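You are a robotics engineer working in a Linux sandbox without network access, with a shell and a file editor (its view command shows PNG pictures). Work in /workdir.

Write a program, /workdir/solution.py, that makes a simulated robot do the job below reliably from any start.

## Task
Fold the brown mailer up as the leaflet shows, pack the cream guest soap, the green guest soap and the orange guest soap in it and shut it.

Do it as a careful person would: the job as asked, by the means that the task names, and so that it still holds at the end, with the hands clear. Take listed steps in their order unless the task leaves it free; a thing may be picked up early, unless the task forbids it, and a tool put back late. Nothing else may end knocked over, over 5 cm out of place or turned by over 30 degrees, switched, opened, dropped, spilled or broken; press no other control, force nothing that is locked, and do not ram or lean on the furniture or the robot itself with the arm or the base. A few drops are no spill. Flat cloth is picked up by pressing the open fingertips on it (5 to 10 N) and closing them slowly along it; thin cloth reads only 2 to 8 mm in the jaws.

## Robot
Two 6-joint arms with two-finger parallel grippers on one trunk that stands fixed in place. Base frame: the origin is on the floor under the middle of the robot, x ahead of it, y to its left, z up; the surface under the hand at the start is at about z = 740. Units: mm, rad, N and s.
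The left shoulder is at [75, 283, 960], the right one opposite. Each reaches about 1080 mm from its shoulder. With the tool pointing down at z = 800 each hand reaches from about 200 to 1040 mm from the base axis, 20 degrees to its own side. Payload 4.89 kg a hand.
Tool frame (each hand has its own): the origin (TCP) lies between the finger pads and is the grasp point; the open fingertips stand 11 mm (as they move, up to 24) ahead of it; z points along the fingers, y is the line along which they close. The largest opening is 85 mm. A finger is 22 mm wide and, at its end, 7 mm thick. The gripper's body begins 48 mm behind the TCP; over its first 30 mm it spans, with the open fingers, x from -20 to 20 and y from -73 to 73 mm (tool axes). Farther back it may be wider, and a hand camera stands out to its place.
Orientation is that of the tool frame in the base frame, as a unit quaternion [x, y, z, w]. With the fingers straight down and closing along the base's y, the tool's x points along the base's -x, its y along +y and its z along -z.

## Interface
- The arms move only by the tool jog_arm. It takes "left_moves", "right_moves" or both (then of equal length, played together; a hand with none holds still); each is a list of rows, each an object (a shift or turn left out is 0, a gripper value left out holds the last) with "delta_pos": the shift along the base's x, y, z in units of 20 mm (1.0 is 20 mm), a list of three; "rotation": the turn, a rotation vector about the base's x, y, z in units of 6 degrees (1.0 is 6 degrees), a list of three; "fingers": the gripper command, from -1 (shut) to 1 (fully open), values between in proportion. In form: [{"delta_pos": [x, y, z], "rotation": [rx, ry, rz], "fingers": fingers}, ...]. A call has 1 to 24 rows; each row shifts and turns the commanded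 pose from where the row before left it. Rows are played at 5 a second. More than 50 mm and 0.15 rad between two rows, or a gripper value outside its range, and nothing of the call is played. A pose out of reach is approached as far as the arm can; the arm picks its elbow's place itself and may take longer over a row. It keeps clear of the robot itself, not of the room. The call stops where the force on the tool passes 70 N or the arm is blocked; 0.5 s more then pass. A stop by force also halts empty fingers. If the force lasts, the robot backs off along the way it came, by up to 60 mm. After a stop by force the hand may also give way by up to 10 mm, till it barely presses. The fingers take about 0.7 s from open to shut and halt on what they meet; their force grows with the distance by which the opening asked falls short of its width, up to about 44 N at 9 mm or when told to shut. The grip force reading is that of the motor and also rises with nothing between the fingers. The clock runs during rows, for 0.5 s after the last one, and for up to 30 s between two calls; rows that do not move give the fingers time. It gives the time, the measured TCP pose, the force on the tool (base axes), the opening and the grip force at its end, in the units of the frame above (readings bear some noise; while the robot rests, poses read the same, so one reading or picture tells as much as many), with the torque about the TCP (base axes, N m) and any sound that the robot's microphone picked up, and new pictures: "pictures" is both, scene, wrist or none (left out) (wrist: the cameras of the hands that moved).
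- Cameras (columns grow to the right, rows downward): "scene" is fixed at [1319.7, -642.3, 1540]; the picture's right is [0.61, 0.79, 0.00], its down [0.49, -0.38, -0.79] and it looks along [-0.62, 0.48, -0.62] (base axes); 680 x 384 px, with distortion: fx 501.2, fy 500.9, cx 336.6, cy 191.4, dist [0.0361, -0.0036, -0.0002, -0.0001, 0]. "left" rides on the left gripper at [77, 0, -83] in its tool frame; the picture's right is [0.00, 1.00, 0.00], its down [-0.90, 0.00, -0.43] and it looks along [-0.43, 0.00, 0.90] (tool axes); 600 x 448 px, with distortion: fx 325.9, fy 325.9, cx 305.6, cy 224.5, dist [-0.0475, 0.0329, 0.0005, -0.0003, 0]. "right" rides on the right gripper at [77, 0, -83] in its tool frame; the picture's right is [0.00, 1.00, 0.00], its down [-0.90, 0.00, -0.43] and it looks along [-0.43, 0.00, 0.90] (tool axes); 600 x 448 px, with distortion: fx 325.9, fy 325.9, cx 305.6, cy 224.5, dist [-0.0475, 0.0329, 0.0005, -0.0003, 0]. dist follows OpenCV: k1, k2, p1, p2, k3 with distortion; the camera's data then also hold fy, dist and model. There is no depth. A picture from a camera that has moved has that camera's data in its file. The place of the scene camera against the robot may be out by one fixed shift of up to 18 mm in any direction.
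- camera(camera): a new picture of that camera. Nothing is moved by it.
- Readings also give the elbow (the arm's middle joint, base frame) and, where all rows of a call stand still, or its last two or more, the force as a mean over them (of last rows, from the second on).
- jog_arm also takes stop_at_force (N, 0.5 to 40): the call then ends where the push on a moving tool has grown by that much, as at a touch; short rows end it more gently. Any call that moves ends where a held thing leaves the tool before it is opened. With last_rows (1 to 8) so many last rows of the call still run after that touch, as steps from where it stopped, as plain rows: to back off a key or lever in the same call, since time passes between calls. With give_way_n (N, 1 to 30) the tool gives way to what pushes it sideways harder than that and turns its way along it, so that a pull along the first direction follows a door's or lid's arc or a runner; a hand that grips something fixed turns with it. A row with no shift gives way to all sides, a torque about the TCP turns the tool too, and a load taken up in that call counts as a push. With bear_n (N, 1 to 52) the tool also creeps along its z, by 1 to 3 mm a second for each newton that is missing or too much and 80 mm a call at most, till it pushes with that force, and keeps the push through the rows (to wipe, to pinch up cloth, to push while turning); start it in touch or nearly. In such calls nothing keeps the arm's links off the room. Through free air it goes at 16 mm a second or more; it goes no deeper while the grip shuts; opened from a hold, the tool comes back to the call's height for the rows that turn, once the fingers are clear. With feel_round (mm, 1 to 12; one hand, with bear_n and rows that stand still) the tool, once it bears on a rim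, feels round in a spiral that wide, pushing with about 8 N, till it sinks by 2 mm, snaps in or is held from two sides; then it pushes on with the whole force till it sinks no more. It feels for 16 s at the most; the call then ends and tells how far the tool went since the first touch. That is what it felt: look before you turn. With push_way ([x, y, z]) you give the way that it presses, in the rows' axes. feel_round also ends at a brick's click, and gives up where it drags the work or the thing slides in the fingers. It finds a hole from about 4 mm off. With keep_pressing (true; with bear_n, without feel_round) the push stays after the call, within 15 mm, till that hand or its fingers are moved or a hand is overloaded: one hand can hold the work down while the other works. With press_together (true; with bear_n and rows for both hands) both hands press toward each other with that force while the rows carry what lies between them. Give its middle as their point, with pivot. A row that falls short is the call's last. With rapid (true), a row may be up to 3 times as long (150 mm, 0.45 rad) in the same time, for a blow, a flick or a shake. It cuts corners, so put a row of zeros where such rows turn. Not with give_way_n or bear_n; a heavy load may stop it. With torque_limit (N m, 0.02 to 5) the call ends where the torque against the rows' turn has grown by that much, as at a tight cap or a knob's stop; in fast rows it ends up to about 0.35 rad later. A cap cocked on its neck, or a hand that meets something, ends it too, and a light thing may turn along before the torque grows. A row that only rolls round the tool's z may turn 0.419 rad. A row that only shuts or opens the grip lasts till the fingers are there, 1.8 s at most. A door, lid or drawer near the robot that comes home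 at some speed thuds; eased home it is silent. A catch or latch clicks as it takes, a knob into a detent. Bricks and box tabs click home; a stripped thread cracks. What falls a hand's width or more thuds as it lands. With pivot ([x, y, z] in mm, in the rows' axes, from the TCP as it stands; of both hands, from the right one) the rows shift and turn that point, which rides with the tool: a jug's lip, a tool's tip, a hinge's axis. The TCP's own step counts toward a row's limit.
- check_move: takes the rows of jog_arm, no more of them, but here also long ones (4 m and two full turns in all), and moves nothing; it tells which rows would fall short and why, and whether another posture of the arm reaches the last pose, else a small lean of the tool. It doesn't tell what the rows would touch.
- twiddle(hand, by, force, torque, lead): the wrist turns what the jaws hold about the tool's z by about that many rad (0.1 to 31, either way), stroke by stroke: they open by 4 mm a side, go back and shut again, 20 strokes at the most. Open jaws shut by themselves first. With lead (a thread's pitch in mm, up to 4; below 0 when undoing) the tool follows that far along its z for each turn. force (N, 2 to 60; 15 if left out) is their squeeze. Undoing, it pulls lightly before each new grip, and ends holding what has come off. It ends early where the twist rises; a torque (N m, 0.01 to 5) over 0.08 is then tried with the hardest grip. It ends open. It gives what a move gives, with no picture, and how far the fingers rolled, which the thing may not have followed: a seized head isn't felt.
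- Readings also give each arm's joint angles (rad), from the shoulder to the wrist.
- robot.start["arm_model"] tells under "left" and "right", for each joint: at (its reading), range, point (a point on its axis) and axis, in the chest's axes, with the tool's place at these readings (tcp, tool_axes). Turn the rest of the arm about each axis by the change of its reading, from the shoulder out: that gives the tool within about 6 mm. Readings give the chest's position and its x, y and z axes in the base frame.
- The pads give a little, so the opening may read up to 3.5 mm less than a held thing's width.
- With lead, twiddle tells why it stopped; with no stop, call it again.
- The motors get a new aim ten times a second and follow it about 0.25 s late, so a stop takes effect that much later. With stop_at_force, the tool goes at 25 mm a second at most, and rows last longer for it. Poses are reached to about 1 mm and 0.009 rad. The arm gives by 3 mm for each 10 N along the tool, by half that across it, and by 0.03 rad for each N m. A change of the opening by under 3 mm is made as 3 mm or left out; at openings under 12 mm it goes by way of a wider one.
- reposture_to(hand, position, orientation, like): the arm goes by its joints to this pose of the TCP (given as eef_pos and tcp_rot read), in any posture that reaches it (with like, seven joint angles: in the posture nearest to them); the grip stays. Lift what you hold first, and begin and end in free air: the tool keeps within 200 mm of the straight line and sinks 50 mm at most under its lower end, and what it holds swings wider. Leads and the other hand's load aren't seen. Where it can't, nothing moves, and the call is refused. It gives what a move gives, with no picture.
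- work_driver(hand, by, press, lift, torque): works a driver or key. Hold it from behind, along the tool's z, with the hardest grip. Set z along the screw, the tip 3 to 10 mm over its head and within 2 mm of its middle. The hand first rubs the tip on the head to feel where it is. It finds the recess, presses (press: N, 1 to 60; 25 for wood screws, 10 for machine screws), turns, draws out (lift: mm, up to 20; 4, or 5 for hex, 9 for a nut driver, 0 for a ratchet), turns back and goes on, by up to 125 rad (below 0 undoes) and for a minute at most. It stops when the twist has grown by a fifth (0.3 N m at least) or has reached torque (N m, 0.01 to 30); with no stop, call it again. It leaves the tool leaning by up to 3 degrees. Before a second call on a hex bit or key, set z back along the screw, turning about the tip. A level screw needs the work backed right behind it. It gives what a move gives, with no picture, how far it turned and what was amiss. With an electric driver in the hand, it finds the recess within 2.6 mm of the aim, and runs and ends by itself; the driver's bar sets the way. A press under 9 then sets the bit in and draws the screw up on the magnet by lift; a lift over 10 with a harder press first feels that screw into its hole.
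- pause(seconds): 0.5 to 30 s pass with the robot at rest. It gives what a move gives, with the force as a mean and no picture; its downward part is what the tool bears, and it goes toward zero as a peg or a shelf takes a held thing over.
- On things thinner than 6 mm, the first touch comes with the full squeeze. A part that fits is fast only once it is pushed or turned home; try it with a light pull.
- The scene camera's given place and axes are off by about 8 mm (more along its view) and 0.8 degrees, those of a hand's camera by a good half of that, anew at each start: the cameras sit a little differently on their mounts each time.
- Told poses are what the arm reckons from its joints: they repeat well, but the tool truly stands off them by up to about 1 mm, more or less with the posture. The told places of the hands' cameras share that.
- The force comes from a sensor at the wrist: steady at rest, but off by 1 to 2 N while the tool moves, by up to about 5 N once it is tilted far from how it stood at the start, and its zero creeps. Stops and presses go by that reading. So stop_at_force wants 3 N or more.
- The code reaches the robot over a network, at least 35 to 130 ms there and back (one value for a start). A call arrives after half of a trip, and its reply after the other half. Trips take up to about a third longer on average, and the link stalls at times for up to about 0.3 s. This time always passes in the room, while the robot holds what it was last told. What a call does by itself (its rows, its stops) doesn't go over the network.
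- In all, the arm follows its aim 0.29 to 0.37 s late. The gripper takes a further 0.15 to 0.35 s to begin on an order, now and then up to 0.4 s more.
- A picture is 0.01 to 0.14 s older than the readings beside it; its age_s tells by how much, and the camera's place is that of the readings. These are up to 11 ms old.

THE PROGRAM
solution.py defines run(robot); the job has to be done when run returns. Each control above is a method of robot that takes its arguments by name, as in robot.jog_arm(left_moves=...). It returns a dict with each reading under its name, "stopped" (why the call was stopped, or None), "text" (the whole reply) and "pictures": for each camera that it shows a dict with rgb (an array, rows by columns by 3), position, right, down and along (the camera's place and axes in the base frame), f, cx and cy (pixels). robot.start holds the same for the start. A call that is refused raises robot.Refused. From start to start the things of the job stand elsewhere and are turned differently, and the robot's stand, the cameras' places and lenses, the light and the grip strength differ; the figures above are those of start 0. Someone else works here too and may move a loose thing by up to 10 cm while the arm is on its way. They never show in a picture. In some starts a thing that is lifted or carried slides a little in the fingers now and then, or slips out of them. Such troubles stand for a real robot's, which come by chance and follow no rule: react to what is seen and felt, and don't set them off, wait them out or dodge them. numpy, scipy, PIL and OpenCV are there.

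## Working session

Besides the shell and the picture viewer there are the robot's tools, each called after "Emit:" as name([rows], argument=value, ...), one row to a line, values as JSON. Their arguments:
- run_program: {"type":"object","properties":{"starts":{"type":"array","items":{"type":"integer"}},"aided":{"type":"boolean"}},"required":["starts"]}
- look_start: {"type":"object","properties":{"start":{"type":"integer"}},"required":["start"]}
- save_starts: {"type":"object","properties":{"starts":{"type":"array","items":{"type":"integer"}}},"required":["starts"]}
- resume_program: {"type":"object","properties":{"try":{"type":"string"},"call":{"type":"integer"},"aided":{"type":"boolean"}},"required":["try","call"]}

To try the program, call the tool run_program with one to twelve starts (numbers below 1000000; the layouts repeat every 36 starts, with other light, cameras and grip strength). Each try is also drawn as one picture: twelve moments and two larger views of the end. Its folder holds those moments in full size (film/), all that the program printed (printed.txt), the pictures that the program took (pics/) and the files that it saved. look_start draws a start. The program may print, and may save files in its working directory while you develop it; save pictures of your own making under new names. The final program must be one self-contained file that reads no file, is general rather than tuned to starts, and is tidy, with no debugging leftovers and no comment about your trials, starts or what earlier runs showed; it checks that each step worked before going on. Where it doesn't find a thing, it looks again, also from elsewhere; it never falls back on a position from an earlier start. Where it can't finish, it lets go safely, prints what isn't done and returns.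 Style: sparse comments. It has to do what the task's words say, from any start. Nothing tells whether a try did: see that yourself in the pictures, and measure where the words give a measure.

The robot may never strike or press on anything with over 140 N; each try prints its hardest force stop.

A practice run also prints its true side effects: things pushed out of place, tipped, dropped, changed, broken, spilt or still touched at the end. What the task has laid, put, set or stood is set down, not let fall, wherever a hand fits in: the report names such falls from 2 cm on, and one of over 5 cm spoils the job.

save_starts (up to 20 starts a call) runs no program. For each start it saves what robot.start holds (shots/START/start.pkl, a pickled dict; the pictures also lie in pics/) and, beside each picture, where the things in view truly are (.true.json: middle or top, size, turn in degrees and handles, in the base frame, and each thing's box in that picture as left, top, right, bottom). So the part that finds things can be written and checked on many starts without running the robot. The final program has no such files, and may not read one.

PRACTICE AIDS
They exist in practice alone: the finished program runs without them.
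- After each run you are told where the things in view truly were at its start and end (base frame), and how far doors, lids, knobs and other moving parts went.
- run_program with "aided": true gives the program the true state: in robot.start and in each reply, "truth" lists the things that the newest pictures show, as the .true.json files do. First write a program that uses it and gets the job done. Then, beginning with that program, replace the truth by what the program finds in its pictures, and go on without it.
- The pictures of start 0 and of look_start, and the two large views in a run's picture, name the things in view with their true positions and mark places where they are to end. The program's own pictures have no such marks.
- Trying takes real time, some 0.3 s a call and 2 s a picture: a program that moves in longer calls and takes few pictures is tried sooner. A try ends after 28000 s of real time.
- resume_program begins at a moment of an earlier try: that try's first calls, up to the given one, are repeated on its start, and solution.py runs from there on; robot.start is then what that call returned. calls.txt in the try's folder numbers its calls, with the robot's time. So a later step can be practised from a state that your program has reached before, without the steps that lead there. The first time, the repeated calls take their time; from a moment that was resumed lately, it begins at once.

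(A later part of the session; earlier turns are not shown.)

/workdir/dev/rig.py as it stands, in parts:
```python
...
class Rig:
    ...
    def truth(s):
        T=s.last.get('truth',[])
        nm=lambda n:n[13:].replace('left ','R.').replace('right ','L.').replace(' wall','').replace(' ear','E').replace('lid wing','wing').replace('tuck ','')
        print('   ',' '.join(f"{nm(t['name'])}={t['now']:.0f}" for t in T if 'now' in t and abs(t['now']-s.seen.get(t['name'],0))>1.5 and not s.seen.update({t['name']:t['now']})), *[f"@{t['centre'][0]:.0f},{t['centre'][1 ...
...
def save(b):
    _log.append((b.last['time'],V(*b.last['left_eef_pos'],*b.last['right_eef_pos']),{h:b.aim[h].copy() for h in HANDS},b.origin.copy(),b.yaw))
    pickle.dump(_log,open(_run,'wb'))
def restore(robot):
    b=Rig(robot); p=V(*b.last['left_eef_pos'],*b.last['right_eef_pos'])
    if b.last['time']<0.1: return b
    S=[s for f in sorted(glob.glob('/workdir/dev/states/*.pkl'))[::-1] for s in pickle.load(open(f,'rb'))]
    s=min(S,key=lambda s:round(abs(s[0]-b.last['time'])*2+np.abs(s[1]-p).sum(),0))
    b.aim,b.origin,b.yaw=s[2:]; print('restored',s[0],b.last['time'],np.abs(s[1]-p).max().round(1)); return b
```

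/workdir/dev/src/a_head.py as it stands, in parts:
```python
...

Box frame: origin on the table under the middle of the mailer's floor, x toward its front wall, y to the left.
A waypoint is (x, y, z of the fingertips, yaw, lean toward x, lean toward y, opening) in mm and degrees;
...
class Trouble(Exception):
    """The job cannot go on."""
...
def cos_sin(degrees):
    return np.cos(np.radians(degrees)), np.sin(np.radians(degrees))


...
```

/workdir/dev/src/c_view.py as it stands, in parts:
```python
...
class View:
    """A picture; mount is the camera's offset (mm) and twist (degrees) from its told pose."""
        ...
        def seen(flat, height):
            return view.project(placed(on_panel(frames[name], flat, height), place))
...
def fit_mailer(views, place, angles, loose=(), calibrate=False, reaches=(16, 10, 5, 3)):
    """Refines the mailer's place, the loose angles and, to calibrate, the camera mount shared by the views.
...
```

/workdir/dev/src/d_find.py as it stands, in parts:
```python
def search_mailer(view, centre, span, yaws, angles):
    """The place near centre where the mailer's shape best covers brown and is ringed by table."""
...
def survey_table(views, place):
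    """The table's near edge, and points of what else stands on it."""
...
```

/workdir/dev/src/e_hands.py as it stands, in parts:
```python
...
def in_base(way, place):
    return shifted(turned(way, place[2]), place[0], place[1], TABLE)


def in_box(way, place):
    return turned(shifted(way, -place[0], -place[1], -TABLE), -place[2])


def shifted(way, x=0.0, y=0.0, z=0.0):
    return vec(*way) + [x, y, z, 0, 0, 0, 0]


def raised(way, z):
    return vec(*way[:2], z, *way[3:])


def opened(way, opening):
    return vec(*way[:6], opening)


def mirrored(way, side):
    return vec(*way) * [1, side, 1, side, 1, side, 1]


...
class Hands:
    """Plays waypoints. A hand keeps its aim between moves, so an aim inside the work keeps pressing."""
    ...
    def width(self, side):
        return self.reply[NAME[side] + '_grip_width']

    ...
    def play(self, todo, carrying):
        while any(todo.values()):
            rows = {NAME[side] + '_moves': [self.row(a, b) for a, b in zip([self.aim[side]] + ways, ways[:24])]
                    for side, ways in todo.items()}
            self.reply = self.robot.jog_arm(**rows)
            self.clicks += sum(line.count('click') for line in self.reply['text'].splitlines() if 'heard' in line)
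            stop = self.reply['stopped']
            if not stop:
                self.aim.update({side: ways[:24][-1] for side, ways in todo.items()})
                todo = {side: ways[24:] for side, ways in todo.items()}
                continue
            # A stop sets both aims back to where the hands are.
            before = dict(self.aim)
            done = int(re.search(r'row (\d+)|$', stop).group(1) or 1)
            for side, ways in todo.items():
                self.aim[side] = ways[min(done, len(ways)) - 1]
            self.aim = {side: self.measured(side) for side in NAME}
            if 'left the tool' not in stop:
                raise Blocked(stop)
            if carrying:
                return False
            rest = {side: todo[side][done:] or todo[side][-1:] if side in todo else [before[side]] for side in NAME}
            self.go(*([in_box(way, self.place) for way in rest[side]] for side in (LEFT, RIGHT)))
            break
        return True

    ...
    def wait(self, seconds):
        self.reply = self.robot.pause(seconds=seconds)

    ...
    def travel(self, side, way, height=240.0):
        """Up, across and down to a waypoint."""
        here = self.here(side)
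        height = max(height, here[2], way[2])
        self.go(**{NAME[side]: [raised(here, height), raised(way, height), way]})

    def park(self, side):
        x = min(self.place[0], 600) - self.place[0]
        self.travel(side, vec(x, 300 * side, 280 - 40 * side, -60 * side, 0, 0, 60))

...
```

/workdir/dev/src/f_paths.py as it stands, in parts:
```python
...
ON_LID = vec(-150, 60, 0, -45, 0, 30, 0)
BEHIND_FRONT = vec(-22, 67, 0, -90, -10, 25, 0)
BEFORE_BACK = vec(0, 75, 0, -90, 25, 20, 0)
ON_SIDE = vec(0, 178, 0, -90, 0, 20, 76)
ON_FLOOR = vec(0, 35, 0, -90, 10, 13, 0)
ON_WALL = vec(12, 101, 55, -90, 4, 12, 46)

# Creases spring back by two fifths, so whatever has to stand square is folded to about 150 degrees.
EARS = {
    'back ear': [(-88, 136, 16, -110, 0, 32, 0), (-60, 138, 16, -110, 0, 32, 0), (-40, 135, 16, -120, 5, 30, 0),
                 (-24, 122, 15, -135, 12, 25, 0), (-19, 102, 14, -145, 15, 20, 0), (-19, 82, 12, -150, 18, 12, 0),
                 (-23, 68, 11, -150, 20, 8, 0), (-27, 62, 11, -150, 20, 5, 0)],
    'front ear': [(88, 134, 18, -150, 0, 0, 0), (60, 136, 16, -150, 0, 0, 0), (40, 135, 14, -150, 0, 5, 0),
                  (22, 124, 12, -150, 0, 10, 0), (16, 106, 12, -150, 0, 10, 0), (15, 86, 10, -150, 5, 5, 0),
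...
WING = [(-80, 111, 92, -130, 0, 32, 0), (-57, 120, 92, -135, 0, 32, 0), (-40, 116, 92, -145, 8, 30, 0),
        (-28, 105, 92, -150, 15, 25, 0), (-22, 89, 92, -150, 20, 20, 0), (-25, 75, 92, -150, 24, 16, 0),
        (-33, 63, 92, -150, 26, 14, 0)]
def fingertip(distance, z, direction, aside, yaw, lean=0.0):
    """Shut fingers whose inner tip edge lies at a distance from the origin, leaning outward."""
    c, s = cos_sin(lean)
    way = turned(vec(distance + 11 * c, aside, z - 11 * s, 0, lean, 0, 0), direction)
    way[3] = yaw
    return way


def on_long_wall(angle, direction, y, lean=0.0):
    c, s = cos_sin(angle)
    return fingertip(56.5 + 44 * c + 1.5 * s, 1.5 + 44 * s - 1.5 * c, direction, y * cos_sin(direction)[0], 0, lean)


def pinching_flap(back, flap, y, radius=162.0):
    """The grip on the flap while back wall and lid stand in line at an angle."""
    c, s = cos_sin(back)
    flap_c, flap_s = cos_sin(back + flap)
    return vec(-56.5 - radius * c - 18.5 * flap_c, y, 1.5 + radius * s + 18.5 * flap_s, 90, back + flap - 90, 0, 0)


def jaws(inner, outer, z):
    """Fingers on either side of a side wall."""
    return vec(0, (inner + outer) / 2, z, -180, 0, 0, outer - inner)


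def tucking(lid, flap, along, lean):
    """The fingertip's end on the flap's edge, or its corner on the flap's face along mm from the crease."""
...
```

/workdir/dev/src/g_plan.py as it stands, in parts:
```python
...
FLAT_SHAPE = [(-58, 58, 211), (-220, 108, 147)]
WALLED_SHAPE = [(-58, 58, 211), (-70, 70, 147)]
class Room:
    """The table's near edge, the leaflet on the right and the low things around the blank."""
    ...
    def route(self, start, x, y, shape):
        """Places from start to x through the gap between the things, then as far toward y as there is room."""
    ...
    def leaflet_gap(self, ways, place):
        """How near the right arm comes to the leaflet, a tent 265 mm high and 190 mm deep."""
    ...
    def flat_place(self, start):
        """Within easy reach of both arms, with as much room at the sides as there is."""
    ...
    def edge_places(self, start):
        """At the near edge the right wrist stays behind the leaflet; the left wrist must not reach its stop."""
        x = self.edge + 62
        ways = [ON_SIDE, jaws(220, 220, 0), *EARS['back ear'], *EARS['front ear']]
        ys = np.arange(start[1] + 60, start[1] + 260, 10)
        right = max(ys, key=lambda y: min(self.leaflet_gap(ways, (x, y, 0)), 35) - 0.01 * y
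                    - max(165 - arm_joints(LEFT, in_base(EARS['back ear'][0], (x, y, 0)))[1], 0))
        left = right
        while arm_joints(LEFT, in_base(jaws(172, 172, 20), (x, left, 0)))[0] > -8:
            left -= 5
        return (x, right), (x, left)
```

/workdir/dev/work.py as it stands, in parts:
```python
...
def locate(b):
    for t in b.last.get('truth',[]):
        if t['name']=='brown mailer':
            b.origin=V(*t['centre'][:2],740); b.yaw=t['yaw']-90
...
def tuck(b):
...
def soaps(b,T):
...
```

```bash
cd /workdir
python3 - <<'EOF'
import re
p='/workdir/dev/src/f_paths.py'; s=open(p).read()
s=s.replace("""ON_FLOOR = vec(0, 35, 0, -90, 10, 13, 0)
ON_WALL = vec(12, 101, 55, -90, 4, 12, 46)
""","""ON_FLOOR = vec(5, 35, 0, -90, 7, 6, 0)
ON_WALL = vec(8, 102, 55, -90, 0, 20, 46)
UPRIGHT_ON_WALL = vec(14, 95, 57, -90, 0, 0, 46)
""")
open(p,'w').write(s)
p='/workdir/dev/src/g_plan.py'; s=open(p).read()
a=s.index("        ways = [ON_SIDE"); b=s.index("        left = right")
s=s[:a]+"""        ways = [jaws(230, 230, 0), *EARS['back ear'], *EARS['front ear']]
        right = max(np.arange(start[1] + 80, start[1] + 320, 10),
                    key=lambda y: min(self.leaflet_gap(ways, (x, y, 0)), 35) - 0.01 * y)
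"""+s[b:]
open(p,'w').write(s)
EOF
cat > dev/src/h_job.py <<'EOF'
# ---------------------------------------------------------------- the job

ABOVE = vec(63, 0, 240, 0, 8, 0, 85)
BEHIND = vec(-73, 0, 306, 0, 0, 0, 85)


class Job:
    def __init__(self, robot):
        self.hands = Hands(robot)
        self.angles = {}
        self.room = None

    @property
    def place(self):
        return self.hands.place

    # ---- looking

    def view_from(self, side, way):
        self.hands.travel(side, way)
        return self.hands.view(side)

    def refit(self, views, loose=(), calibrate=False, least=25):
        """Updates the mailer's place from the views; searches around it if it is not where it was."""
        place, angles, points = fit_mailer(views, self.place, self.angles, loose, calibrate)
        if len(points) < least:
            start = search_mailer(views[0], self.place[:2], 144, self.place[2] + np.arange(-48, 49, 8), self.angles)[1]
            place, angles, points = fit_mailer(views, start, self.angles, loose, calibrate)
        if len(points) < least:
            return False
        self.hands.place, self.angles = place, angles
        return True

    def look(self, side, loose=(), ways=(ABOVE, BEHIND)):
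        views = [self.view_from(side, way) for way in ways]
        if not self.refit(views, loose):
            raise Trouble('the mailer is not to be seen')

    def calibrate(self, side, loose=()):
        """Views from three sides tell how the hand's camera truly sits."""
        views = [self.view_from(side, way) for way in ((-170, 0, 290, 0, 0, 0, 85), (-95, 40, 290, -90, 0, 0, 85),
                                                       (-95, -40, 290, 90, 0, 0, 85))]
        if not self.refit(views, loose, calibrate=True, least=250):
            raise Trouble('the mailer is not to be seen')

    def find_mailer(self):
        hands = self.hands
        pictures = hands.robot.start['pictures']
        views = [View(pictures['right'], hands.mounts[RIGHT]), View(pictures['scene'], np.zeros(6))]
        hands.go(left=[raised(hands.here(LEFT), 400)], right=[raised(hands.here(RIGHT), 400)])
        for spot in (None, None, (520, -150), (520, 100), (650, -350)):
            view = views.pop(0) if views else self.view_from(RIGHT, vec(*spot, 400, 0, 0, 0, 85))
            score, place = search_mailer(view, (780, -120), 300, np.arange(-40, 41, 10), {})
            if score > 1.0:
                hands.place = fit_mailer([view], place, {})[0]
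                return
        raise Trouble('the mailer is not to be seen')

    def survey(self):
        hands = self.hands
        self.find_mailer()
        for back in (330, 400):
            hands.go(left=[(-back, 380, 400, 0, 0, 0, 0)], right=[(-back, 20, 400, 0, 0, 0, 0)], settle=1)
            views = [hands.view(side) for side in (RIGHT, LEFT)]
            self.calibrate(RIGHT)
            edge, things = survey_table(views, self.place)
            if edge is not None:
                self.room = Room(edge, things, self.place)
                return
        raise Trouble('the edge of the table is not to be seen')

    # ---- moving the mailer

    def pinch(self, side, ways):
        """Shuts the fingers on the last waypoint; tells whether they hold card."""
        self.hands.go(**{NAME[side]: ways}, settle=4)
        return 1.2 < self.hands.width(side) < 6

    def drag(self, grip, places):
        hands = self.hands
        hands.go(right=[in_box(in_base(grip, place), self.place) for place in places], settle=1)
        hands.place = places[-1]
        hands.go(right=[opened(grip, 44)], settle=3)
        hands.go(right=[raised(opened(grip, 44), 120)])

    def bring_to(self, x, y):
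        """Slides the mailer by its front wall."""
        grip = vec(57, 28, 34, 90, 0, 0, 0)
        for _ in range(3):
            places = self.room.route(self.place, x, y, WALLED_SHAPE)
            if np.linalg.norm(places[-1][:2] - self.place[:2]) < 12 and abs(self.place[2]) < 3:
                return
            self.hands.travel(RIGHT, opened(grip, 44))
            if self.pinch(RIGHT, [opened(grip, 20), grip]):
                self.drag(grip, places)
            else:
                self.hands.go(right=[opened(grip, 44)], settle=2)
            self.look(RIGHT)
        raise Trouble('the mailer could not be moved to a free place')

    # ---- folding

    def lift_panel(self, side, finger, crease, length, beyond=()):
        """Lifts a short panel by friction on its edge, then gets under it and follows it up.

        finger(distance, z) gives the waypoint at a distance from the middle of the box.
        """
        def arc(angle):
            c, s = cos_sin(angle)
            if angle > 90:
                return finger(crease + (length - 8) * c + 1.5 * s, 1.5 + (length - 8) * s)
            return finger(crease + (length - 1.5) * c + 1.5 * s, np.clip((length + 1.5) * s - 8, 1, length - 8))

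        def go(ways, **options):
            self.hands.go(**{NAME[side]: ways}, **options)

        edge = crease + length
        go([finger(edge + 10, 8)])
        go([finger(edge + 10, -2), finger(edge - 5.5, -2)], step=6, settle=1)
        go([finger(*(length - 5 - 0.03 * a) * vec(*cos_sin(a)) + [crease, 0]) for a in (5, 10, 15, 20, 25, 30, 34)],
           step=15)
        go([finger(edge + 10, 30), finger(edge + 10, -1), finger(edge - 4, -1)], step=10, settle=1)
        go([arc(angle) for angle in (12, 20, 30, 45, 60, 75, 90, *beyond)], step=12)
        if beyond:
            self.hands.wait(4)
        go([arc(angle) for angle in (90, 70, 45)] + [finger(edge + 2, 30), finger(edge + 6, 80)])

    def hold(self, side, way, force, push=(0, 0), height=240.0):
        way = mirrored(way, side)
        self.hands.travel(side, shifted(way, 10 * np.sign(way[4]), z=100), height)
        self.hands.hold(side, way, force, push)

    def let_go(self, side):
        here = self.hands.here(side)
        self.hands.go(**{NAME[side]: [shifted(here, z=40), shifted(here, *np.radians(here[4:6]) * 90, 120)]})
        self.hands.park(side)

    def pinch_flap(self, y):
        grip = pinching_flap(0, 90, y)
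        self.hands.travel(RIGHT, shifted(opened(grip, 60), -12), 80)
        return self.pinch(RIGHT, [shifted(opened(grip, 40), -6), opened(grip, 20), grip])

    def bring_blank(self):
        """Turns up the flap as a handle and draws the blank to where both arms reach it well."""
        hands = self.hands

        def finger(distance, z):
            return fingertip(distance, z, 180, -40, 0)

        hands.go(right=[(-275, 40, 290, 0, 0, 0, 0), finger(275, 170)])
        hands.travel(LEFT, shifted(ON_LID, y=60, z=120), 120)
        self.refit([hands.view(RIGHT)])
        self.hold(LEFT, ON_LID, 45, (-9, 0), 120)
        self.refit([hands.view(RIGHT)])
        hands.travel(RIGHT, finger(275, 70), 70)
        self.lift_panel(RIGHT, finger, 218.5, 46.5)
        held = self.pinch_flap(35)
        self.let_go(LEFT)
        if held:
            places = self.room.route(self.place, *self.room.flat_place(self.place), FLAT_SHAPE)
            self.drag(pinching_flap(0, 90, 35), places)
            self.angles['flap'] = 54
        hands.park(RIGHT)
        if held:
            self.calibrate(LEFT, ['flap'])
        return held

    def raise_back_wall(self):
        """Pulling the flap along an arc keeps the lid straight, so that the wall's crease is the one to give."""
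        hands = self.hands
        self.hold(LEFT, BEFORE_BACK, 45, (4, 0))
        held = self.pinch_flap(15)
        if held:
            arc = [(0, 70), (10, 55), (20, 40), (30, 35), (45, 30), (60, 25), (75, 20), (90, 15), (100, 15), (114, 10)]
            hands.go(right=[pinching_flap(back, flap, 15, 164) for back, flap in arc], step=25)
            hands.wait(6)
            hands.go(right=[pinching_flap(back, 15, 15) for back in (100, 85, 70, 64)])
            self.angles.update(back=56, flap=25)
        hands.go(right=[opened(hands.here(RIGHT), 44)], settle=3)
        hands.go(right=[raised(hands.here(RIGHT), 240)])
        self.let_go(LEFT)
        self.look(RIGHT, ['back', 'lid', 'flap'])
        return held and self.angles['back'] > 40

    def overfold(self, direction, y, lean, first):
        def way(angle):
            return on_long_wall(angle, direction, y, lean * np.clip((135 - angle) / 35, 0, 1))

        self.hands.go(right=[way(angle) for angle in (first, 105, 120, 130, 140, 155)], step=10)
        self.hands.wait(8)
        self.hands.go(right=[way(angle) for angle in (140, 130, 120, 105, first)], step=15)

    def raise_front_wall(self):
        hands = self.hands

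        def finger(distance, z):
            return fingertip(distance, z, 0, 24, 0)

        hands.go(right=[(60, -40, 240, 0, 0, 0, 0), shifted(finger(118, 130), y=-64)])
        self.hold(LEFT, BEHIND_FRONT, 45, (9, 0))
        hands.go(right=[finger(118, 70)])
        self.lift_panel(RIGHT, finger, 56.5, 51.5)
        hands.go(right=[finger(110, 30)])
        self.overfold(0, 24, 0, 75)
        hands.go(right=[finger(85, 70), shifted(finger(85, 130), y=-64)])
        self.let_go(LEFT)
        self.angles['front'] = 88
        self.look(RIGHT, ['back', 'lid', 'flap', 'front'])
        return self.angles['front'] > 76

    def square_back_wall(self):
        hands = self.hands
        hands.travel(RIGHT, vec(-220, 55, 20, 0, -10, 0, 0), 260)
        self.hold(LEFT, ON_SIDE, 45)
        hands.go(right=[(-100, 55, 20, 0, -10, 0, 0)], step=20)
        self.overfold(180, 55, 10, 92)
        hands.go(right=[(-130, 55, 40, 0, -10, 0, 0), (-150, 20, 270, 0, 0, 0, 0)])
        self.let_go(LEFT)
        self.angles['back'] = 88
        self.look(RIGHT, ['back', 'lid', 'flap', 'front'])
        return self.angles['back'] > 78

    def fold_ears(self, side):
        hands = self.hands
        self.hold(-side, ON_FLOOR, 45)
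        for name, ways in EARS.items():
            hands.travel(side, mirrored(ways[0], side), 80)
            hands.move(side, ways[1:], step=15)
            hands.wait(7)
            hands.move(side, [*ways[-2:-5:-1], shifted(ways[-4], y=14), shifted(ways[-4], 10, 50, 70)], step=20)
            self.angles[f'{NAME[side]} {name}'] = 88
        hands.park(side)
        self.let_go(-side)
        self.look(side, ['back', 'lid', 'flap', 'front'])
        return True

    def raise_side(self, side):
        """The inner wall is turned up as a handle, and the outer wall is drawn up by it."""
        hands = self.hands

        def finger(distance, z):
            return mirrored(fingertip(distance, z, 90, 0, -90), side)

        hands.travel(side, finger(218, 70))
        self.lift_panel(side, finger, 158, 50, [110])
        hands.move(side, [jaws(140, 205, 80), jaws(140, 205, 22)])
        held = self.pinch(side, [mirrored(jaws(*way), side) for way in ((143, 180, 24), (148, 168, 26), (158, 158, 28))])
        if not held:
            hands.move(side, [jaws(140, 205, 28), jaws(140, 205, 120)])
            return False
        arc = [vec(98, 28) + 60 * vec(*cos_sin(angle)) for angle in (15, 30, 45, 60, 75, 92)]
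        hands.move(side, [jaws(y, y, z) for y, z in arc], step=12)
        hands.wait(6)
        hands.move(side, [jaws(80, 130, 82)], settle=3)
        hands.move(side, [jaws(95, 145, 125)])
        return True

    def roll_side(self, side):
        """Creases the wall top, rolls the inner wall over the ears and squeezes it home."""
        def move(*ways, **options):
            self.hands.move(side, [jaws(*way) for way in ways], **options)

        move((185, 185, 125), (185, 185, 68))
        move((125, 125, 68), (104, 104, 67), step=15)
        move((96, 96, 64), (92, 92, 58), (92, 92, 46), step=4, settle=1)
        self.hands.wait(6)
        move((92, 92, 60))
        move((84, 104, 60), (78, 120, 60), (75, 135, 60), settle=2)
        move((75, 135, 44), step=6)
        move((60, 102, 40), step=6, settle=2)
        move((65, 100, 29), step=4, settle=2)
        move((76, 100, 20), (76, 100, 13), step=4, settle=2)
        move((94.5, 94.5, 13), step=4, settle=4)
        move((94.5, 94.5, 19), step=3, settle=2)
        home = 7 < self.hands.width(side) < 11.5
        move((75, 114, 14), settle=3)
        move((75, 114, 110), (130, 170, 130))
        return home

    def press_wall(self, side, way=ON_WALL):
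        self.hands.travel(side, mirrored(shifted(way, 10, 20, 60), side), 120)
        self.hands.move(side, [shifted(way, z=12)])
        self.hands.move(side, [shifted(way, z=-16)], step=8, settle=1)

    def fold_side(self, side):
        hands = self.hands
        self.hold(-side, ON_FLOOR, 35)
        home = (self.raise_side(side) or self.raise_side(side)) and self.roll_side(side)
        self.let_go(-side)
        clicks = hands.clicks
        if home:
            self.press_wall(side)
            self.let_go(side)
            self.angles.update({f'{NAME[side]} {name}': angle for name, angle in
                                (('outer wall', 89.5), ('wall top', 81), ('inner wall', 98))}, front=89, back=89)
        self.look(side, ['back', 'lid', 'flap', 'front'])
        return home and hands.clicks > clicks

    # ---- shutting

    def fold_wing(self, side):
        hands = self.hands
        self.press_wall(-side, UPRIGHT_ON_WALL if side == LEFT else ON_WALL)
        hands.travel(side, mirrored(shifted(WING[0], y=50, z=20), side))
        hands.move(side, WING, step=15)
        hands.wait(7)
        hands.move(side, [*WING[-2:-5:-1], shifted(WING[-4], y=30), shifted(WING[-4], 10, 50, 60)], step=20)
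        hands.park(side)
        self.let_go(-side)
        name = NAME[side] + ' wing'
        self.angles[name] = 88
        self.look(RIGHT, ['lid', 'flap', name])
        return self.angles[name] > 78

    def shut_lid(self):
        """Folds the flap well under, carries it down behind the front wall and presses the lid home."""
        hands = self.hands
        lid, flap = self.angles['lid'] + self.angles['back'] - 90, self.angles['flap']
        self.press_wall(LEFT)
        first = tucking(lid, flap - 12, 46.5, 0)
        hands.travel(RIGHT, shifted(first, z=15))
        hands.go(right=[first] + [tucking(lid + a, max(f, flap + 5), 46.5, 0)
                                  for a, f in ((0, flap + 10), (0, 50), (2, 65), (6, 80))], step=10)
        hands.go(right=[tucking(*way) for way in ((18, 88, 37, 5), (32, 94, 37, 10), (45, 100, 37, 15))], step=12)
        hands.go(right=[tucking(*way) for way in ((56, 106, 37, 20), (64, 108, 37, 20))], step=8)
        hands.go(right=[tucking(71, 106, 37, 20)], step=5)
        hands.go(right=[shifted(hands.here(RIGHT), 25), (75, 0, 125, 0, 0, 0, 0), (35, 0, 120, 0, 0, 0, 0)])
        hands.go(right=[(35, 0, 66, 0, 0, 0, 0)], step=12)
        hands.go(right=[(35, 0, 50, 0, 0, 0, 0)], step=4, settle=2)
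        hands.wait(8)
        hands.go(right=[(35, 0, 150, 0, 0, 0, 0)])
        self.let_go(LEFT)
        self.angles.update(lid=90, flap=89)
        self.look(RIGHT, ['lid'])
        return self.angles['lid'] > 84


EOF
cat > dev/harness.py <<'EOF'
import glob,pickle,time,json,os,sys
for f in sorted(glob.glob('/workdir/dev/src/*.py')): exec(compile(open(f).read(),f,'exec'))
np.set_printoptions(precision=1,suppress=True,linewidth=190)
def tname(n):
    n=n[13:].replace('left','L').replace('right','left').replace('L','right').replace('lid wing','wing').replace('tuck ','')
    return {'front wall':'front','back wall':'back'}.get(n,n)
def short(n): return n.replace('left ','L').replace('right ','R').replace(' wall','').replace('wall ','').replace(' ear','E')
class Spy:
    """wraps the robot: keeps truth, counts calls"""
    def __init__(s,robot): s.r=robot; s.start=robot.start; s.Refused=robot.Refused; s.ang={}; s.place=None; s.soaps={}; s.n=0; s.note(robot.start); s.t=robot.start.get('time',0)
    def note(s,rep):
        for t in rep.get('truth',None) or []:
            if 'now' in t: s.ang[tname(t['name'])]=t['now']
            elif t['name']=='brown mailer': s.place=vec(*t['centre'][:2],(t['yaw']-90+90)%180-90)
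            elif t['name'].endswith('soap'): s.soaps[t['name'].split()[0]]=vec(*t['centre'],t['yaw'],t['tilt'])
        s.t=rep.get('time',getattr(s,'t',0))
        st=rep.get('stopped')
        if st and 'left the tool' not in st: print('   STOP',s.n,st[:150])
        return rep
    def __getattr__(s,k):
        def f(**kw):
            s.n+=1; return s.note(getattr(s.r,k)(**kw))
        return f
TAG=f'{time.time():.0f}_{os.getpid()}'
class Dev(Job):
    use_truth=False; store=True
    def __init__(s,robot):
        s.spy=Spy(robot); super().__init__(s.spy); s.seen={}; s.log=[]; s.states=[]
    def refit(s,views,loose=(),calibrate=False,least=25):
        p0,a0=s.place.copy(),dict(s.angles)
        ok=super().refit(views,loose,calibrate,least)
        T=s.spy
        if s.store:
            s.log.append(dict(views=[(v.data,v.mount.copy()) for v in views],place0=p0,angles0=a0,loose=loose,cal=calibrate,place=T.place,angles=dict(T.ang),step=getattr(s,'step','')))
            pickle.dump(s.log,open(f'/workdir/dev/data/{TAG}.pkl','wb'))
        if T.place is not None:
            ch=' '.join(f'{short(k)}={v:.0f}' for k,v in T.ang.items() if k not in loose and abs(v-s.seen.get(k,0))>2.5 and not s.seen.update({k:v}))
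            print(f'  #{T.n}',ok,'moved',T.place-p0,'err',s.place-T.place,*[f'{short(k)}={T.ang.get(k,0):.0f}({s.angles.get(k,0)-T.ang.get(k,0):+.0f})' for k in loose],'|',ch,views[0].mount if calibrate else '')
            if s.use_truth:
                s.hands.place=T.place.copy(); s.angles.update({k:T.ang.get(k,0) for k in loose}); return True
        else: print(f'  #{T.n}',ok,s.place,*[f'{short(k)}={s.angles.get(k,0):.0f}' for k in loose])
        return ok
    def do(s,name,*a):
        s.step=name+str(a); r=getattr(s,name)(*a); print(f'{name}{a} -> {r} #{s.spy.n} t={s.spy.t:.0f}'); s.save(); return r
    def save(s):
        h=s.hands
        s.states.append(dict(t=h.reply['time'],p=vec(*h.reply['left_eef_pos'],*h.reply['right_eef_pos']),n=s.spy.n,aim=dict(h.aim),place=h.place.copy(),mounts={k:v.copy() for k,v in h.mounts.items()},angles=dict(s.angles),room=s.room and s.room.__dict__,ang=dict(s.spy.ang),extra=getattr(s,'extra',{})))
        pickle.dump(s.states,open(f'/workdir/dev/states2/{TAG}.pkl','wb'))
    def restore(s,n):
        S=[x for f in sorted(glob.glob('/workdir/dev/states2/*.pkl'))[::-1] for x in pickle.load(open(f,'rb')) if x['n']==n]
        r=s.hands.reply
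        if 'left_eef_pos' not in r: r=s.hands.reply=s.spy.r.pause(seconds=0.5); s.spy.n+=1
        p=vec(*r['left_eef_pos'],*r['right_eef_pos']); x=min(S,key=lambda x:round(np.abs(x['p']-p).sum()))
        h=s.hands; h.aim,h.place,h.mounts,s.angles,s.extra=x['aim'],x['place'],x['mounts'],x['angles'],x['extra']; s.spy.ang=x['ang']; s.seen=dict(x['ang']); s.spy.n+=n
        if x['room']: s.room=Room.__new__(Room); s.room.__dict__=x['room']
        print('restored',n,np.abs(x['p']-p).max().round(1))
EOF
mkdir -p dev/data dev/states2
cat > solution.py <<'EOF'
exec(open('/workdir/dev/harness.py').read())
def run(robot):
    j=Dev(robot); j.use_truth=True
    j.do('survey'); R=j.room; print(R.edge-j.place[0],R.leaflet-j.place[:2],len(R.things)); j.extra['pl']=R.edge_places(j.place) if hasattr(j,'extra') else None
EOF
cat > solution.py <<'EOF'
exec(open('/workdir/dev/harness.py').read())
def run(robot):
    j=Dev(robot); j.use_truth=True; j.extra={}
    j.do('survey'); R=j.room; j.extra['pl']=R.edge_places(j.place)
    print(R.edge-j.place[0],R.leaflet-j.place[:2],len(R.things),R.flat_place(j.place),j.extra)
    for s in ('bring_blank','raise_back_wall','raise_front_wall','square_back_wall'):
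        if not j.do(s): return
EOF
```

```text
(no output)
```

```bash
cd /workdir; ls; ls dev dev/src; cat solution.py; cat dev/harness.py; wc -l dev/src/*
```

```text
dev
pics
runs
shots
solution.py
start0
v
dev:
__pycache__
data
harness.py
kin.py
layouts.pkl
lib.py
model.py
rig.py
src
states
states2
vis.py
work.py

dev/src:
a_head.py
b_model.py
c_view.py
d_find.py
e_hands.py
f_paths.py
g_plan.py
h_job.py
exec(open('/workdir/dev/harness.py').read())
def run(robot):
    j=Dev(robot); j.use_truth=True; j.extra={}
    j.do('survey'); R=j.room; j.extra['pl']=R.edge_places(j.place)
    print(R.edge-j.place[0],R.leaflet-j.place[:2],len(R.things),R.flat_place(j.place),j.extra)
    for s in ('bring_blank','raise_back_wall','raise_front_wall','square_back_wall'):
        if not j.do(s): return
import glob,pickle,time,json,os,sys
for f in sorted(glob.glob('/workdir/dev/src/*.py')): exec(compile(open(f).read(),f,'exec'))
np.set_printoptions(precision=1,suppress=True,linewidth=190)
def tname(n):
    n=n[13:].replace('left','L').replace('right','left').replace('L','right').replace('lid wing','wing').replace('tuck ','')
    return {'front wall':'front','back wall':'back'}.get(n,n)
def short(n): return n.replace('left ','L').replace('right ','R').replace(' wall','').replace('wall ','').replace(' ear','E')
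class Spy:
    """wraps the robot: keeps truth, counts calls"""
    def __init__(s,robot): s.r=robot; s.start=robot.start; s.Refused=robot.Refused; s.ang={}; s.place=None; s.soaps={}; s.n=0; s.note(robot.start); s.t=robot.start.get('time',0)
    def note(s,rep):
        for t in rep.get('truth',None) or []:
            if 'now' in t: s.ang[tname(t['name'])]=t['now']
            elif t['name']=='brown mailer': s.place=vec(*t['centre'][:2],(t['yaw']-90+90)%180-90)
            elif t['name'].endswith('soap'): s.soaps[t['name'].split()[0]]=vec(*t['centre'],t['yaw'],t['tilt'])
        s.t=rep.get('time',getattr(s,'t',0))
        st=rep.get('stopped')
        if st and 'left the tool' not in st: print('   STOP',s.n,st[:150])
        return rep
    def __getattr__(s,k):
        def f(**kw):
            s.n+=1; return s.note(getattr(s.r,k)(**kw))
        return f
TAG=f'{time.time():.0f}_{os.getpid()}'
class Dev(Job):
    use_truth=False; store=True
    def __init__(s,robot):
        s.spy=Spy(robot); super().__init__(s.spy); s.seen={}; s.log=[]; s.states=[]
    def refit(s,views,loose=(),calibrate=False,least=25):
        p0,a0=s.place.copy(),dict(s.angles)
        ok=super().refit(views,loose,calibrate,least)
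        T=s.spy
        if s.store:
            s.log.append(dict(views=[(v.data,v.mount.copy()) for v in views],place0=p0,angles0=a0,loose=loose,cal=calibrate,place=T.place,angles=dict(T.ang),step=getattr(s,'step','')))
            pickle.dump(s.log,open(f'/workdir/dev/data/{TAG}.pkl','wb'))
        if T.place is not None:
            ch=' '.join(f'{short(k)}={v:.0f}' for k,v in T.ang.items() if k not in loose and abs(v-s.seen.get(k,0))>2.5 and not s.seen.update({k:v}))
            print(f'  #{T.n}',ok,'moved',T.place-p0,'err',s.place-T.place,*[f'{short(k)}={T.ang.get(k,0):.0f}({s.angles.get(k,0)-T.ang.get(k,0):+.0f})' for k in loose],'|',ch,views[0].mount if calibrate else '')
            if s.use_truth:
                s.hands.place=T.place.copy(); s.angles.update({k:T.ang.get(k,0) for k in loose}); return True
        else: print(f'  #{T.n}',ok,s.place,*[f'{short(k)}={s.angles.get(k,0):.0f}' for k in loose])
        return ok
    def do(s,name,*a):
        s.step=name+str(a); r=getattr(s,name)(*a); print(f'{name}{a} -> {r} #{s.spy.n} t={s.spy.t:.0f}'); s.save(); return r
    def save(s):
        h=s.hands
        s.states.append(dict(t=h.reply['time'],p=vec(*h.reply['left_eef_pos'],*h.reply['right_eef_pos']),n=s.spy.n,aim=dict(h.aim),place=h.place.copy(),mounts={k:v.copy() for k,v in h.mounts.items()},angles=dict(s.angles),room=s.room and s.room.__dict__,ang=dict(s.spy.ang),extra=getattr(s,'extra',{})))
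        pickle.dump(s.states,open(f'/workdir/dev/states2/{TAG}.pkl','wb'))
    def restore(s,n):
        S=[x for f in sorted(glob.glob('/workdir/dev/states2/*.pkl'))[::-1] for x in pickle.load(open(f,'rb')) if x['n']==n]
        r=s.hands.reply
        if 'left_eef_pos' not in r: r=s.hands.reply=s.spy.r.pause(seconds=0.5); s.spy.n+=1
        p=vec(*r['left_eef_pos'],*r['right_eef_pos']); x=min(S,key=lambda x:round(np.abs(x['p']-p).sum()))
        h=s.hands; h.aim,h.place,h.mounts,s.angles,s.extra=x['aim'],x['place'],x['mounts'],x['angles'],x['extra']; s.spy.ang=x['ang']; s.seen=dict(x['ang']); s.spy.n+=n
        if x['room']: s.room=Room.__new__(Room); s.room.__dict__=x['room']
        print('restored',n,np.abs(x['p']-p).max().round(1))
   39 dev/src/a_head.py
   72 dev/src/b_model.py
  105 dev/src/c_view.py
   52 dev/src/d_find.py
  177 dev/src/e_hands.py
   59 dev/src/f_paths.py
   62 dev/src/g_plan.py
  337 dev/src/h_job.py
  903 total
```

```bash
cd /workdir; cat dev/src/a_head.py dev/src/b_model.py dev/src/c_view.py dev/src/d_find.py
```

```text
"""Fold the mailer, pack the three soaps and shut it.

Box frame: origin on the table under the middle of the mailer's floor, x toward its front wall, y to the left.
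A waypoint is (x, y, z of the fingertips, yaw, lean toward x, lean toward y, opening) in mm and degrees;
at yaw 0 the jaws close along y and the camera rides on the -x side.
Hand moves are written for the left side of the box and mirrored for the right.
"""
import re

import cv2
import numpy as np
from scipy import ndimage
from scipy.optimize import least_squares
from scipy.spatial import cKDTree
from scipy.spatial.transform import Rotation

LEFT, RIGHT = 1, -1
NAME = {LEFT: 'left', RIGHT: 'right'}
TABLE = 740.0


class Trouble(Exception):
    """The job cannot go on."""


def vec(*values):
    return np.array(values, float)


def cos_sin(degrees):
    return np.cos(np.radians(degrees)), np.sin(np.radians(degrees))


def placed(points, place):
    """Box-frame points in the base frame; place is (x, y, yaw)."""
    c, s = cos_sin(place[2])
    return np.asarray(points, float) @ vec([c, s, 0], [-s, c, 0], [0, 0, 1]) + [place[0], place[1], TABLE]


# ---------------------------------------------------------------- the mailer

CARD = 3.0


def make_panels():
    """name: (parent, point on the crease, folding axis, outline as it lies flat)"""
    def across(half):
        return half + [(x, -y) for x, y in half[::-1]]

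    def along(half):
        return half + [(-x, y) for x, y in half[::-1]]

    ear = [(59.5, 95), (108, 95), (106, 120), (92, 146.5), (59.5, 146.5)]
    wing = [(-113, 87), (-116, 95), (-122, 105), (-133, 116), (-146, 124), (-160, 131), (-198, 131), (-212, 87)]
    panels = {
        'floor': (None, None, None, across([(-56.5, 98), (56.5, 98)])),
        'front': ('floor', (56.5, 0), (0, -1, 0), across([(56.5, 95), (108, 95)])),
        'back': ('floor', (-56.5, 0), (0, 1, 0), across([(-109.5, 95), (-56.5, 95)])),
        'lid': ('back', (-109.5, 0), (0, 1, 0), across([(-218.5, 87), (-109.5, 87)])),
        'flap': ('lid', (-218.5, 0), (0, 1, 0), across([(-265, 64), (-260, 76), (-247, 82), (-218.5, 82)])),
    }
    sides = [
        ('front ear', 'front', 95, ear),
        ('back ear', 'back', 95, [(-x, y) for x, y in ear]),
        ('wing', 'lid', 87, wing),
        ('outer wall', 'floor', 98, along([(58, 98), (58, 151)])),
        ('wall top', 'outer wall', 151, along([(55, 151), (55, 158)])),
        ('inner wall', 'wall top', 158, along([(52, 158), (50, 208)])),
    ]
    for side, word in NAME.items():
        for name, parent, crease, outline in sides:
            panels[f'{word} {name}'] = (parent if parent in panels else f'{word} {parent}', (0, side * crease),
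                                        (side, 0, 0), [(x, side * y) for x, y in outline])
    return panels


PANELS = make_panels()


def panel_frames(angles):
    frames = {}
    for name, (parent, crease, axis, _) in PANELS.items():
        if parent is None:
            frames[name] = np.eye(3), np.zeros(3)
            continue
        turn = cv2.Rodrigues(np.radians(angles.get(name, 0.0)) * vec(*axis))[0]
        pivot = vec(*crease, CARD / 2)
        rotation, shift = frames[parent]
        frames[name] = rotation @ turn, rotation @ (pivot - turn @ pivot) + shift
    return frames


def on_panel(frame, flat, height):
    return np.column_stack([flat, np.full(len(flat), height)]) @ frame[0].T + frame[1]


def rim(outline, spacing):
    """Points along an outline, clear of its corners, and the direction at each."""
    corners = np.array(outline, float)
    points, directions = [], []
    for a, b in zip(corners, np.roll(corners, -1, 0)):
        length = np.linalg.norm(b - a)
        count = max(int(length / spacing), 1)
        points += [a + (b - a) * (i + 0.5) / count for i in range(count)]
        directions += [(b - a) / length] * count
    return np.array(points), np.array(directions)


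RIMS = {name: rim(panel[3], 6) for name, panel in PANELS.items()}


# ---------------------------------------------------------------- pictures

def sample(image, pixels, outside=0.0):
    rows, columns = pixels[..., 1], pixels[..., 0]
    return ndimage.map_coordinates(image, [rows, columns], order=1, cval=outside)


class View:
    """A picture; mount is the camera's offset (mm) and twist (degrees) from its told pose."""

    def __init__(self, picture, mount):
        self.data, self.mount = picture, mount
        self.position = vec(*picture['position'])
        self.axes = vec(picture['right'], picture['down'], picture['along'])
        self.rgb = cv2.GaussianBlur(np.asarray(picture['rgb'], np.float32), (0, 0), 0.7)
        light = self.rgb.sum(2)
        self.brown = (self.rgb[..., 0] - self.rgb[..., 2]) / (light + 20)
        self.grey = np.log(light / 3 + 20)
        self.lit = (light > 0.16 * np.percentile(light, 90)).astype(np.float32)

    def project(self, points, mount=None):
        mount = self.mount if mount is None else mount
        twist = cv2.Rodrigues(np.radians(mount[3:]))[0]
        local = ((points - self.position) @ self.axes.T - mount[:3]) @ twist
        x, y = (np.clip(local[..., i] / np.maximum(local[..., 2], 1.0), -1.6, 1.6) for i in (0, 1))
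        k1, k2, p1, p2, k3 = self.data['dist']
        r = x * x + y * y
        gain = 1 + r * (k1 + r * (k2 + r * k3))
        u = x * gain + 2 * p1 * x * y + p2 * (r + 2 * x * x)
        v = y * gain + 2 * p2 * x * y + p1 * (r + 2 * y * y)
        return np.stack([self.data['f'] * u + self.data['cx'], self.data['fy'] * v + self.data['cy']], -1)

    def from_above(self, image, xs, ys, height=0.0, outside=0.0):
        x, y = np.meshgrid(xs, ys, indexing='ij')
        return sample(image, self.project(np.stack([x, y, np.full_like(x, TABLE + height)], -1)), outside)


def outline_matches(view, place, angles, reach):
    """Pairs points of the mailer's outline with card-to-table edges found within reach pixels of them."""
    frames = panel_frames(angles)
    cover = np.zeros(view.brown.shape, np.uint8)
    found = []
    for name, panel in PANELS.items():
        def seen(flat, height):
            return view.project(placed(on_panel(frames[name], flat, height), place))
        corners = np.vstack([seen(panel[3], 0), seen(panel[3], CARD)])
        cv2.fillConvexPoly(cover, cv2.convexHull((corners * 16).astype(np.int32)), 1, shift=4)
        flat, direction = RIMS[name]
        low, high = seen(flat, 0), seen(flat, CARD)
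        normal = (seen(flat + direction, 0) - low) @ vec([0, 1], [-1, 0])
        normal /= np.linalg.norm(normal, axis=1, keepdims=True) + 1e-9
        normal *= np.sign(((low + high - 2 * corners.mean(0)) * normal).sum(1))[:, None]
        upper = ((high - low) * normal).sum(1) > 0
        found.append((name, np.column_stack([flat, upper * CARD]), np.where(upper[:, None], high, low), normal))
    cover = cover.astype(np.float32)
    steps = np.arange(-reach - 3, reach + 3.1, 0.5)
    matches = []
    for name, flat, pixels, normal in found:
        free = sum(sample(cover, pixels + d * normal, 1.0) for d in (2, 4, 6)) < 0.5
        line = pixels[:, None] + steps[:, None] * normal[:, None]
        drop = -ndimage.gaussian_filter1d(sample(view.brown, line), 2.0, axis=1, order=1) * 5
        drop *= ndimage.minimum_filter1d(sample(view.lit, line), 13, axis=1)
        best = drop[:, 6:-6].argmax(1) + 6
        before, peak, after = (drop[np.arange(len(best)), best + i] for i in (-1, 0, 1))
        good = free & (peak > 0.03) & (peak >= before) & (peak >= after) & (before * after > 0)
        offset = steps[best] + 0.25 * (after - before) / (2 * peak - before - after + 1e-9)
        edge = pixels + offset[:, None] * normal
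        if good.any():
            matches.append((name, flat[good], edge[good], normal[good]))
    return matches


def fit_mailer(views, place, angles, loose=(), calibrate=False, reaches=(16, 10, 5, 3)):
    """Refines the mailer's place, the loose angles and, to calibrate, the camera mount shared by the views.

    Gives the place, the angles and the outline points (box frame) that lie on edges in the pictures.
    """
    start = vec(*place, *[angles.get(name, 0.0) for name in loose], *(views[0].mount if calibrate else ()))
    spread = vec(30, 30, 8, *[12] * len(loose), *([3, 3, 3, 0.4, 0.4, 0.4] if calibrate else ()))

    def state(x):
        return x[:3], {**angles, **dict(zip(loose, x[3:]))}, x[-6:] if calibrate else None

    def misses(x):
        here, bent, mount = state(x)
        frames = panel_frames(bent)
        points, errors = [np.zeros((0, 3))], [np.zeros(0)]
        for view, matches in zip(views, matched):
            if matches:
                points.append(np.vstack([flat @ frames[name][0].T + frames[name][1] for name, flat, _, _ in matches]))
                edges, normals = (np.vstack([match[i] for match in matches]) for i in (2, 3))
                errors.append(((view.project(placed(points[-1], here), mount) - edges) * normals).sum(1))
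        return np.vstack(points), np.concatenate(errors)

    x = start
    for reach in reaches:
        matched = [outline_matches(view, *state(x)[:2], reach) for view in views]
        x = least_squares(lambda x: np.concatenate([misses(x)[1], (x - start) / spread]), x,
                          loss='cauchy', f_scale=reach / 4, x_scale=spread, ftol=1e-5).x
        if calibrate:
            views[0].mount[:] = x[-6:]
    points, errors = misses(x)
    return *state(x)[:2], points[np.abs(errors) < 1.5]


def search_mailer(view, centre, span, yaws, angles):
    """The place near centre where the mailer's shape best covers brown and is ringed by table."""
    level = np.percentile(view.brown[view.lit > 0], 25)
    card = np.clip((view.brown - level - 0.08) / 0.04, -1, 1) * view.lit
    frames = panel_frames(angles)
    inside = []
    for name, panel in PANELS.items():
        flat = rim(panel[3], 40)[0]
        inside.append(on_panel(frames[name], 0.8 * flat + 0.2 * flat.mean(0), CARD))
    inside = np.vstack(inside)
    grid = np.mgrid[-320:180:22, -264:265:22, 0:1].reshape(3, -1).T
    gap = cKDTree(inside[:, :2]).query(grid[:, :2])[0]
    ring = grid[(gap > 32) & (gap < 50) & (np.linalg.norm(grid[:, :2], axis=1) > 60)]
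    shifts = np.mgrid[-span:span + 1:12, -span:span + 1:12, 0:1].reshape(3, -1).T
    best = (-np.inf, None)
    for yaw in yaws:
        within, around = (sample(card, view.project(shifts[:, None] + placed(points, (*centre, yaw)))).mean(1)
                          for points in (inside, ring))
        score = within - around
        if score.max() > best[0]:
            best = score.max(), vec(*(shifts[score.argmax(), :2] + centre), yaw)
    return best


def survey_table(views, place):
    """The table's near edge, and points of what else stands on it."""
    cell = 3.0
    xs, ys = place[0] + np.arange(-560, 200, cell), place[1] + np.arange(-400, 620, cell)
    blank = np.zeros((len(xs), len(ys)), np.uint8)
    for panel in PANELS.values():
        corners = placed([(*corner, 0) for corner in panel[3]], place)[:, :2]
        cv2.fillConvexPoly(blank, ((corners - [xs[0], ys[0]])[:, ::-1] / cell).round().astype(np.int32), 1)
    sharp, steps = np.zeros(blank.shape, bool), np.zeros(len(xs))
    for view in views:
        hand, _ = ndimage.label(view.lit == 0)
        hand = ndimage.binary_dilation(np.isin(hand, hand[-1][hand[-1] > 0]), iterations=12)
        detail = np.abs(view.grey - cv2.GaussianBlur(view.grey, (0, 0), 1.4))
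        sharp |= view.from_above(detail * ~hand, xs, ys) > 0.04
        lane = view.from_above(view.grey, xs, place[1] + np.arange(-120, 120, cell), outside=np.nan)
        rise = np.median(np.abs(np.roll(lane, 2, 0) - np.roll(lane, -2, 0)), 1)
        steps = np.fmax(steps, rise * (xs < place[0] - 290))
    if not (steps > 0.25).any():
        return None, None
    first = np.flatnonzero(steps > 0.25)[-1]
    edge = xs[max(first - 3, 0) + steps[max(first - 3, 0):first + 1].argmax()]
    sharp &= ~ndimage.binary_dilation(blank, iterations=3) & (xs > edge + 20)[:, None]
    groups, _ = ndimage.label(ndimage.binary_dilation(sharp, iterations=2))
    sharp &= np.bincount(groups[sharp], minlength=groups.max() + 1)[groups] > 60
    rows, columns = np.nonzero(sharp)
    return edge, np.column_stack([xs[rows], ys[columns]])
```

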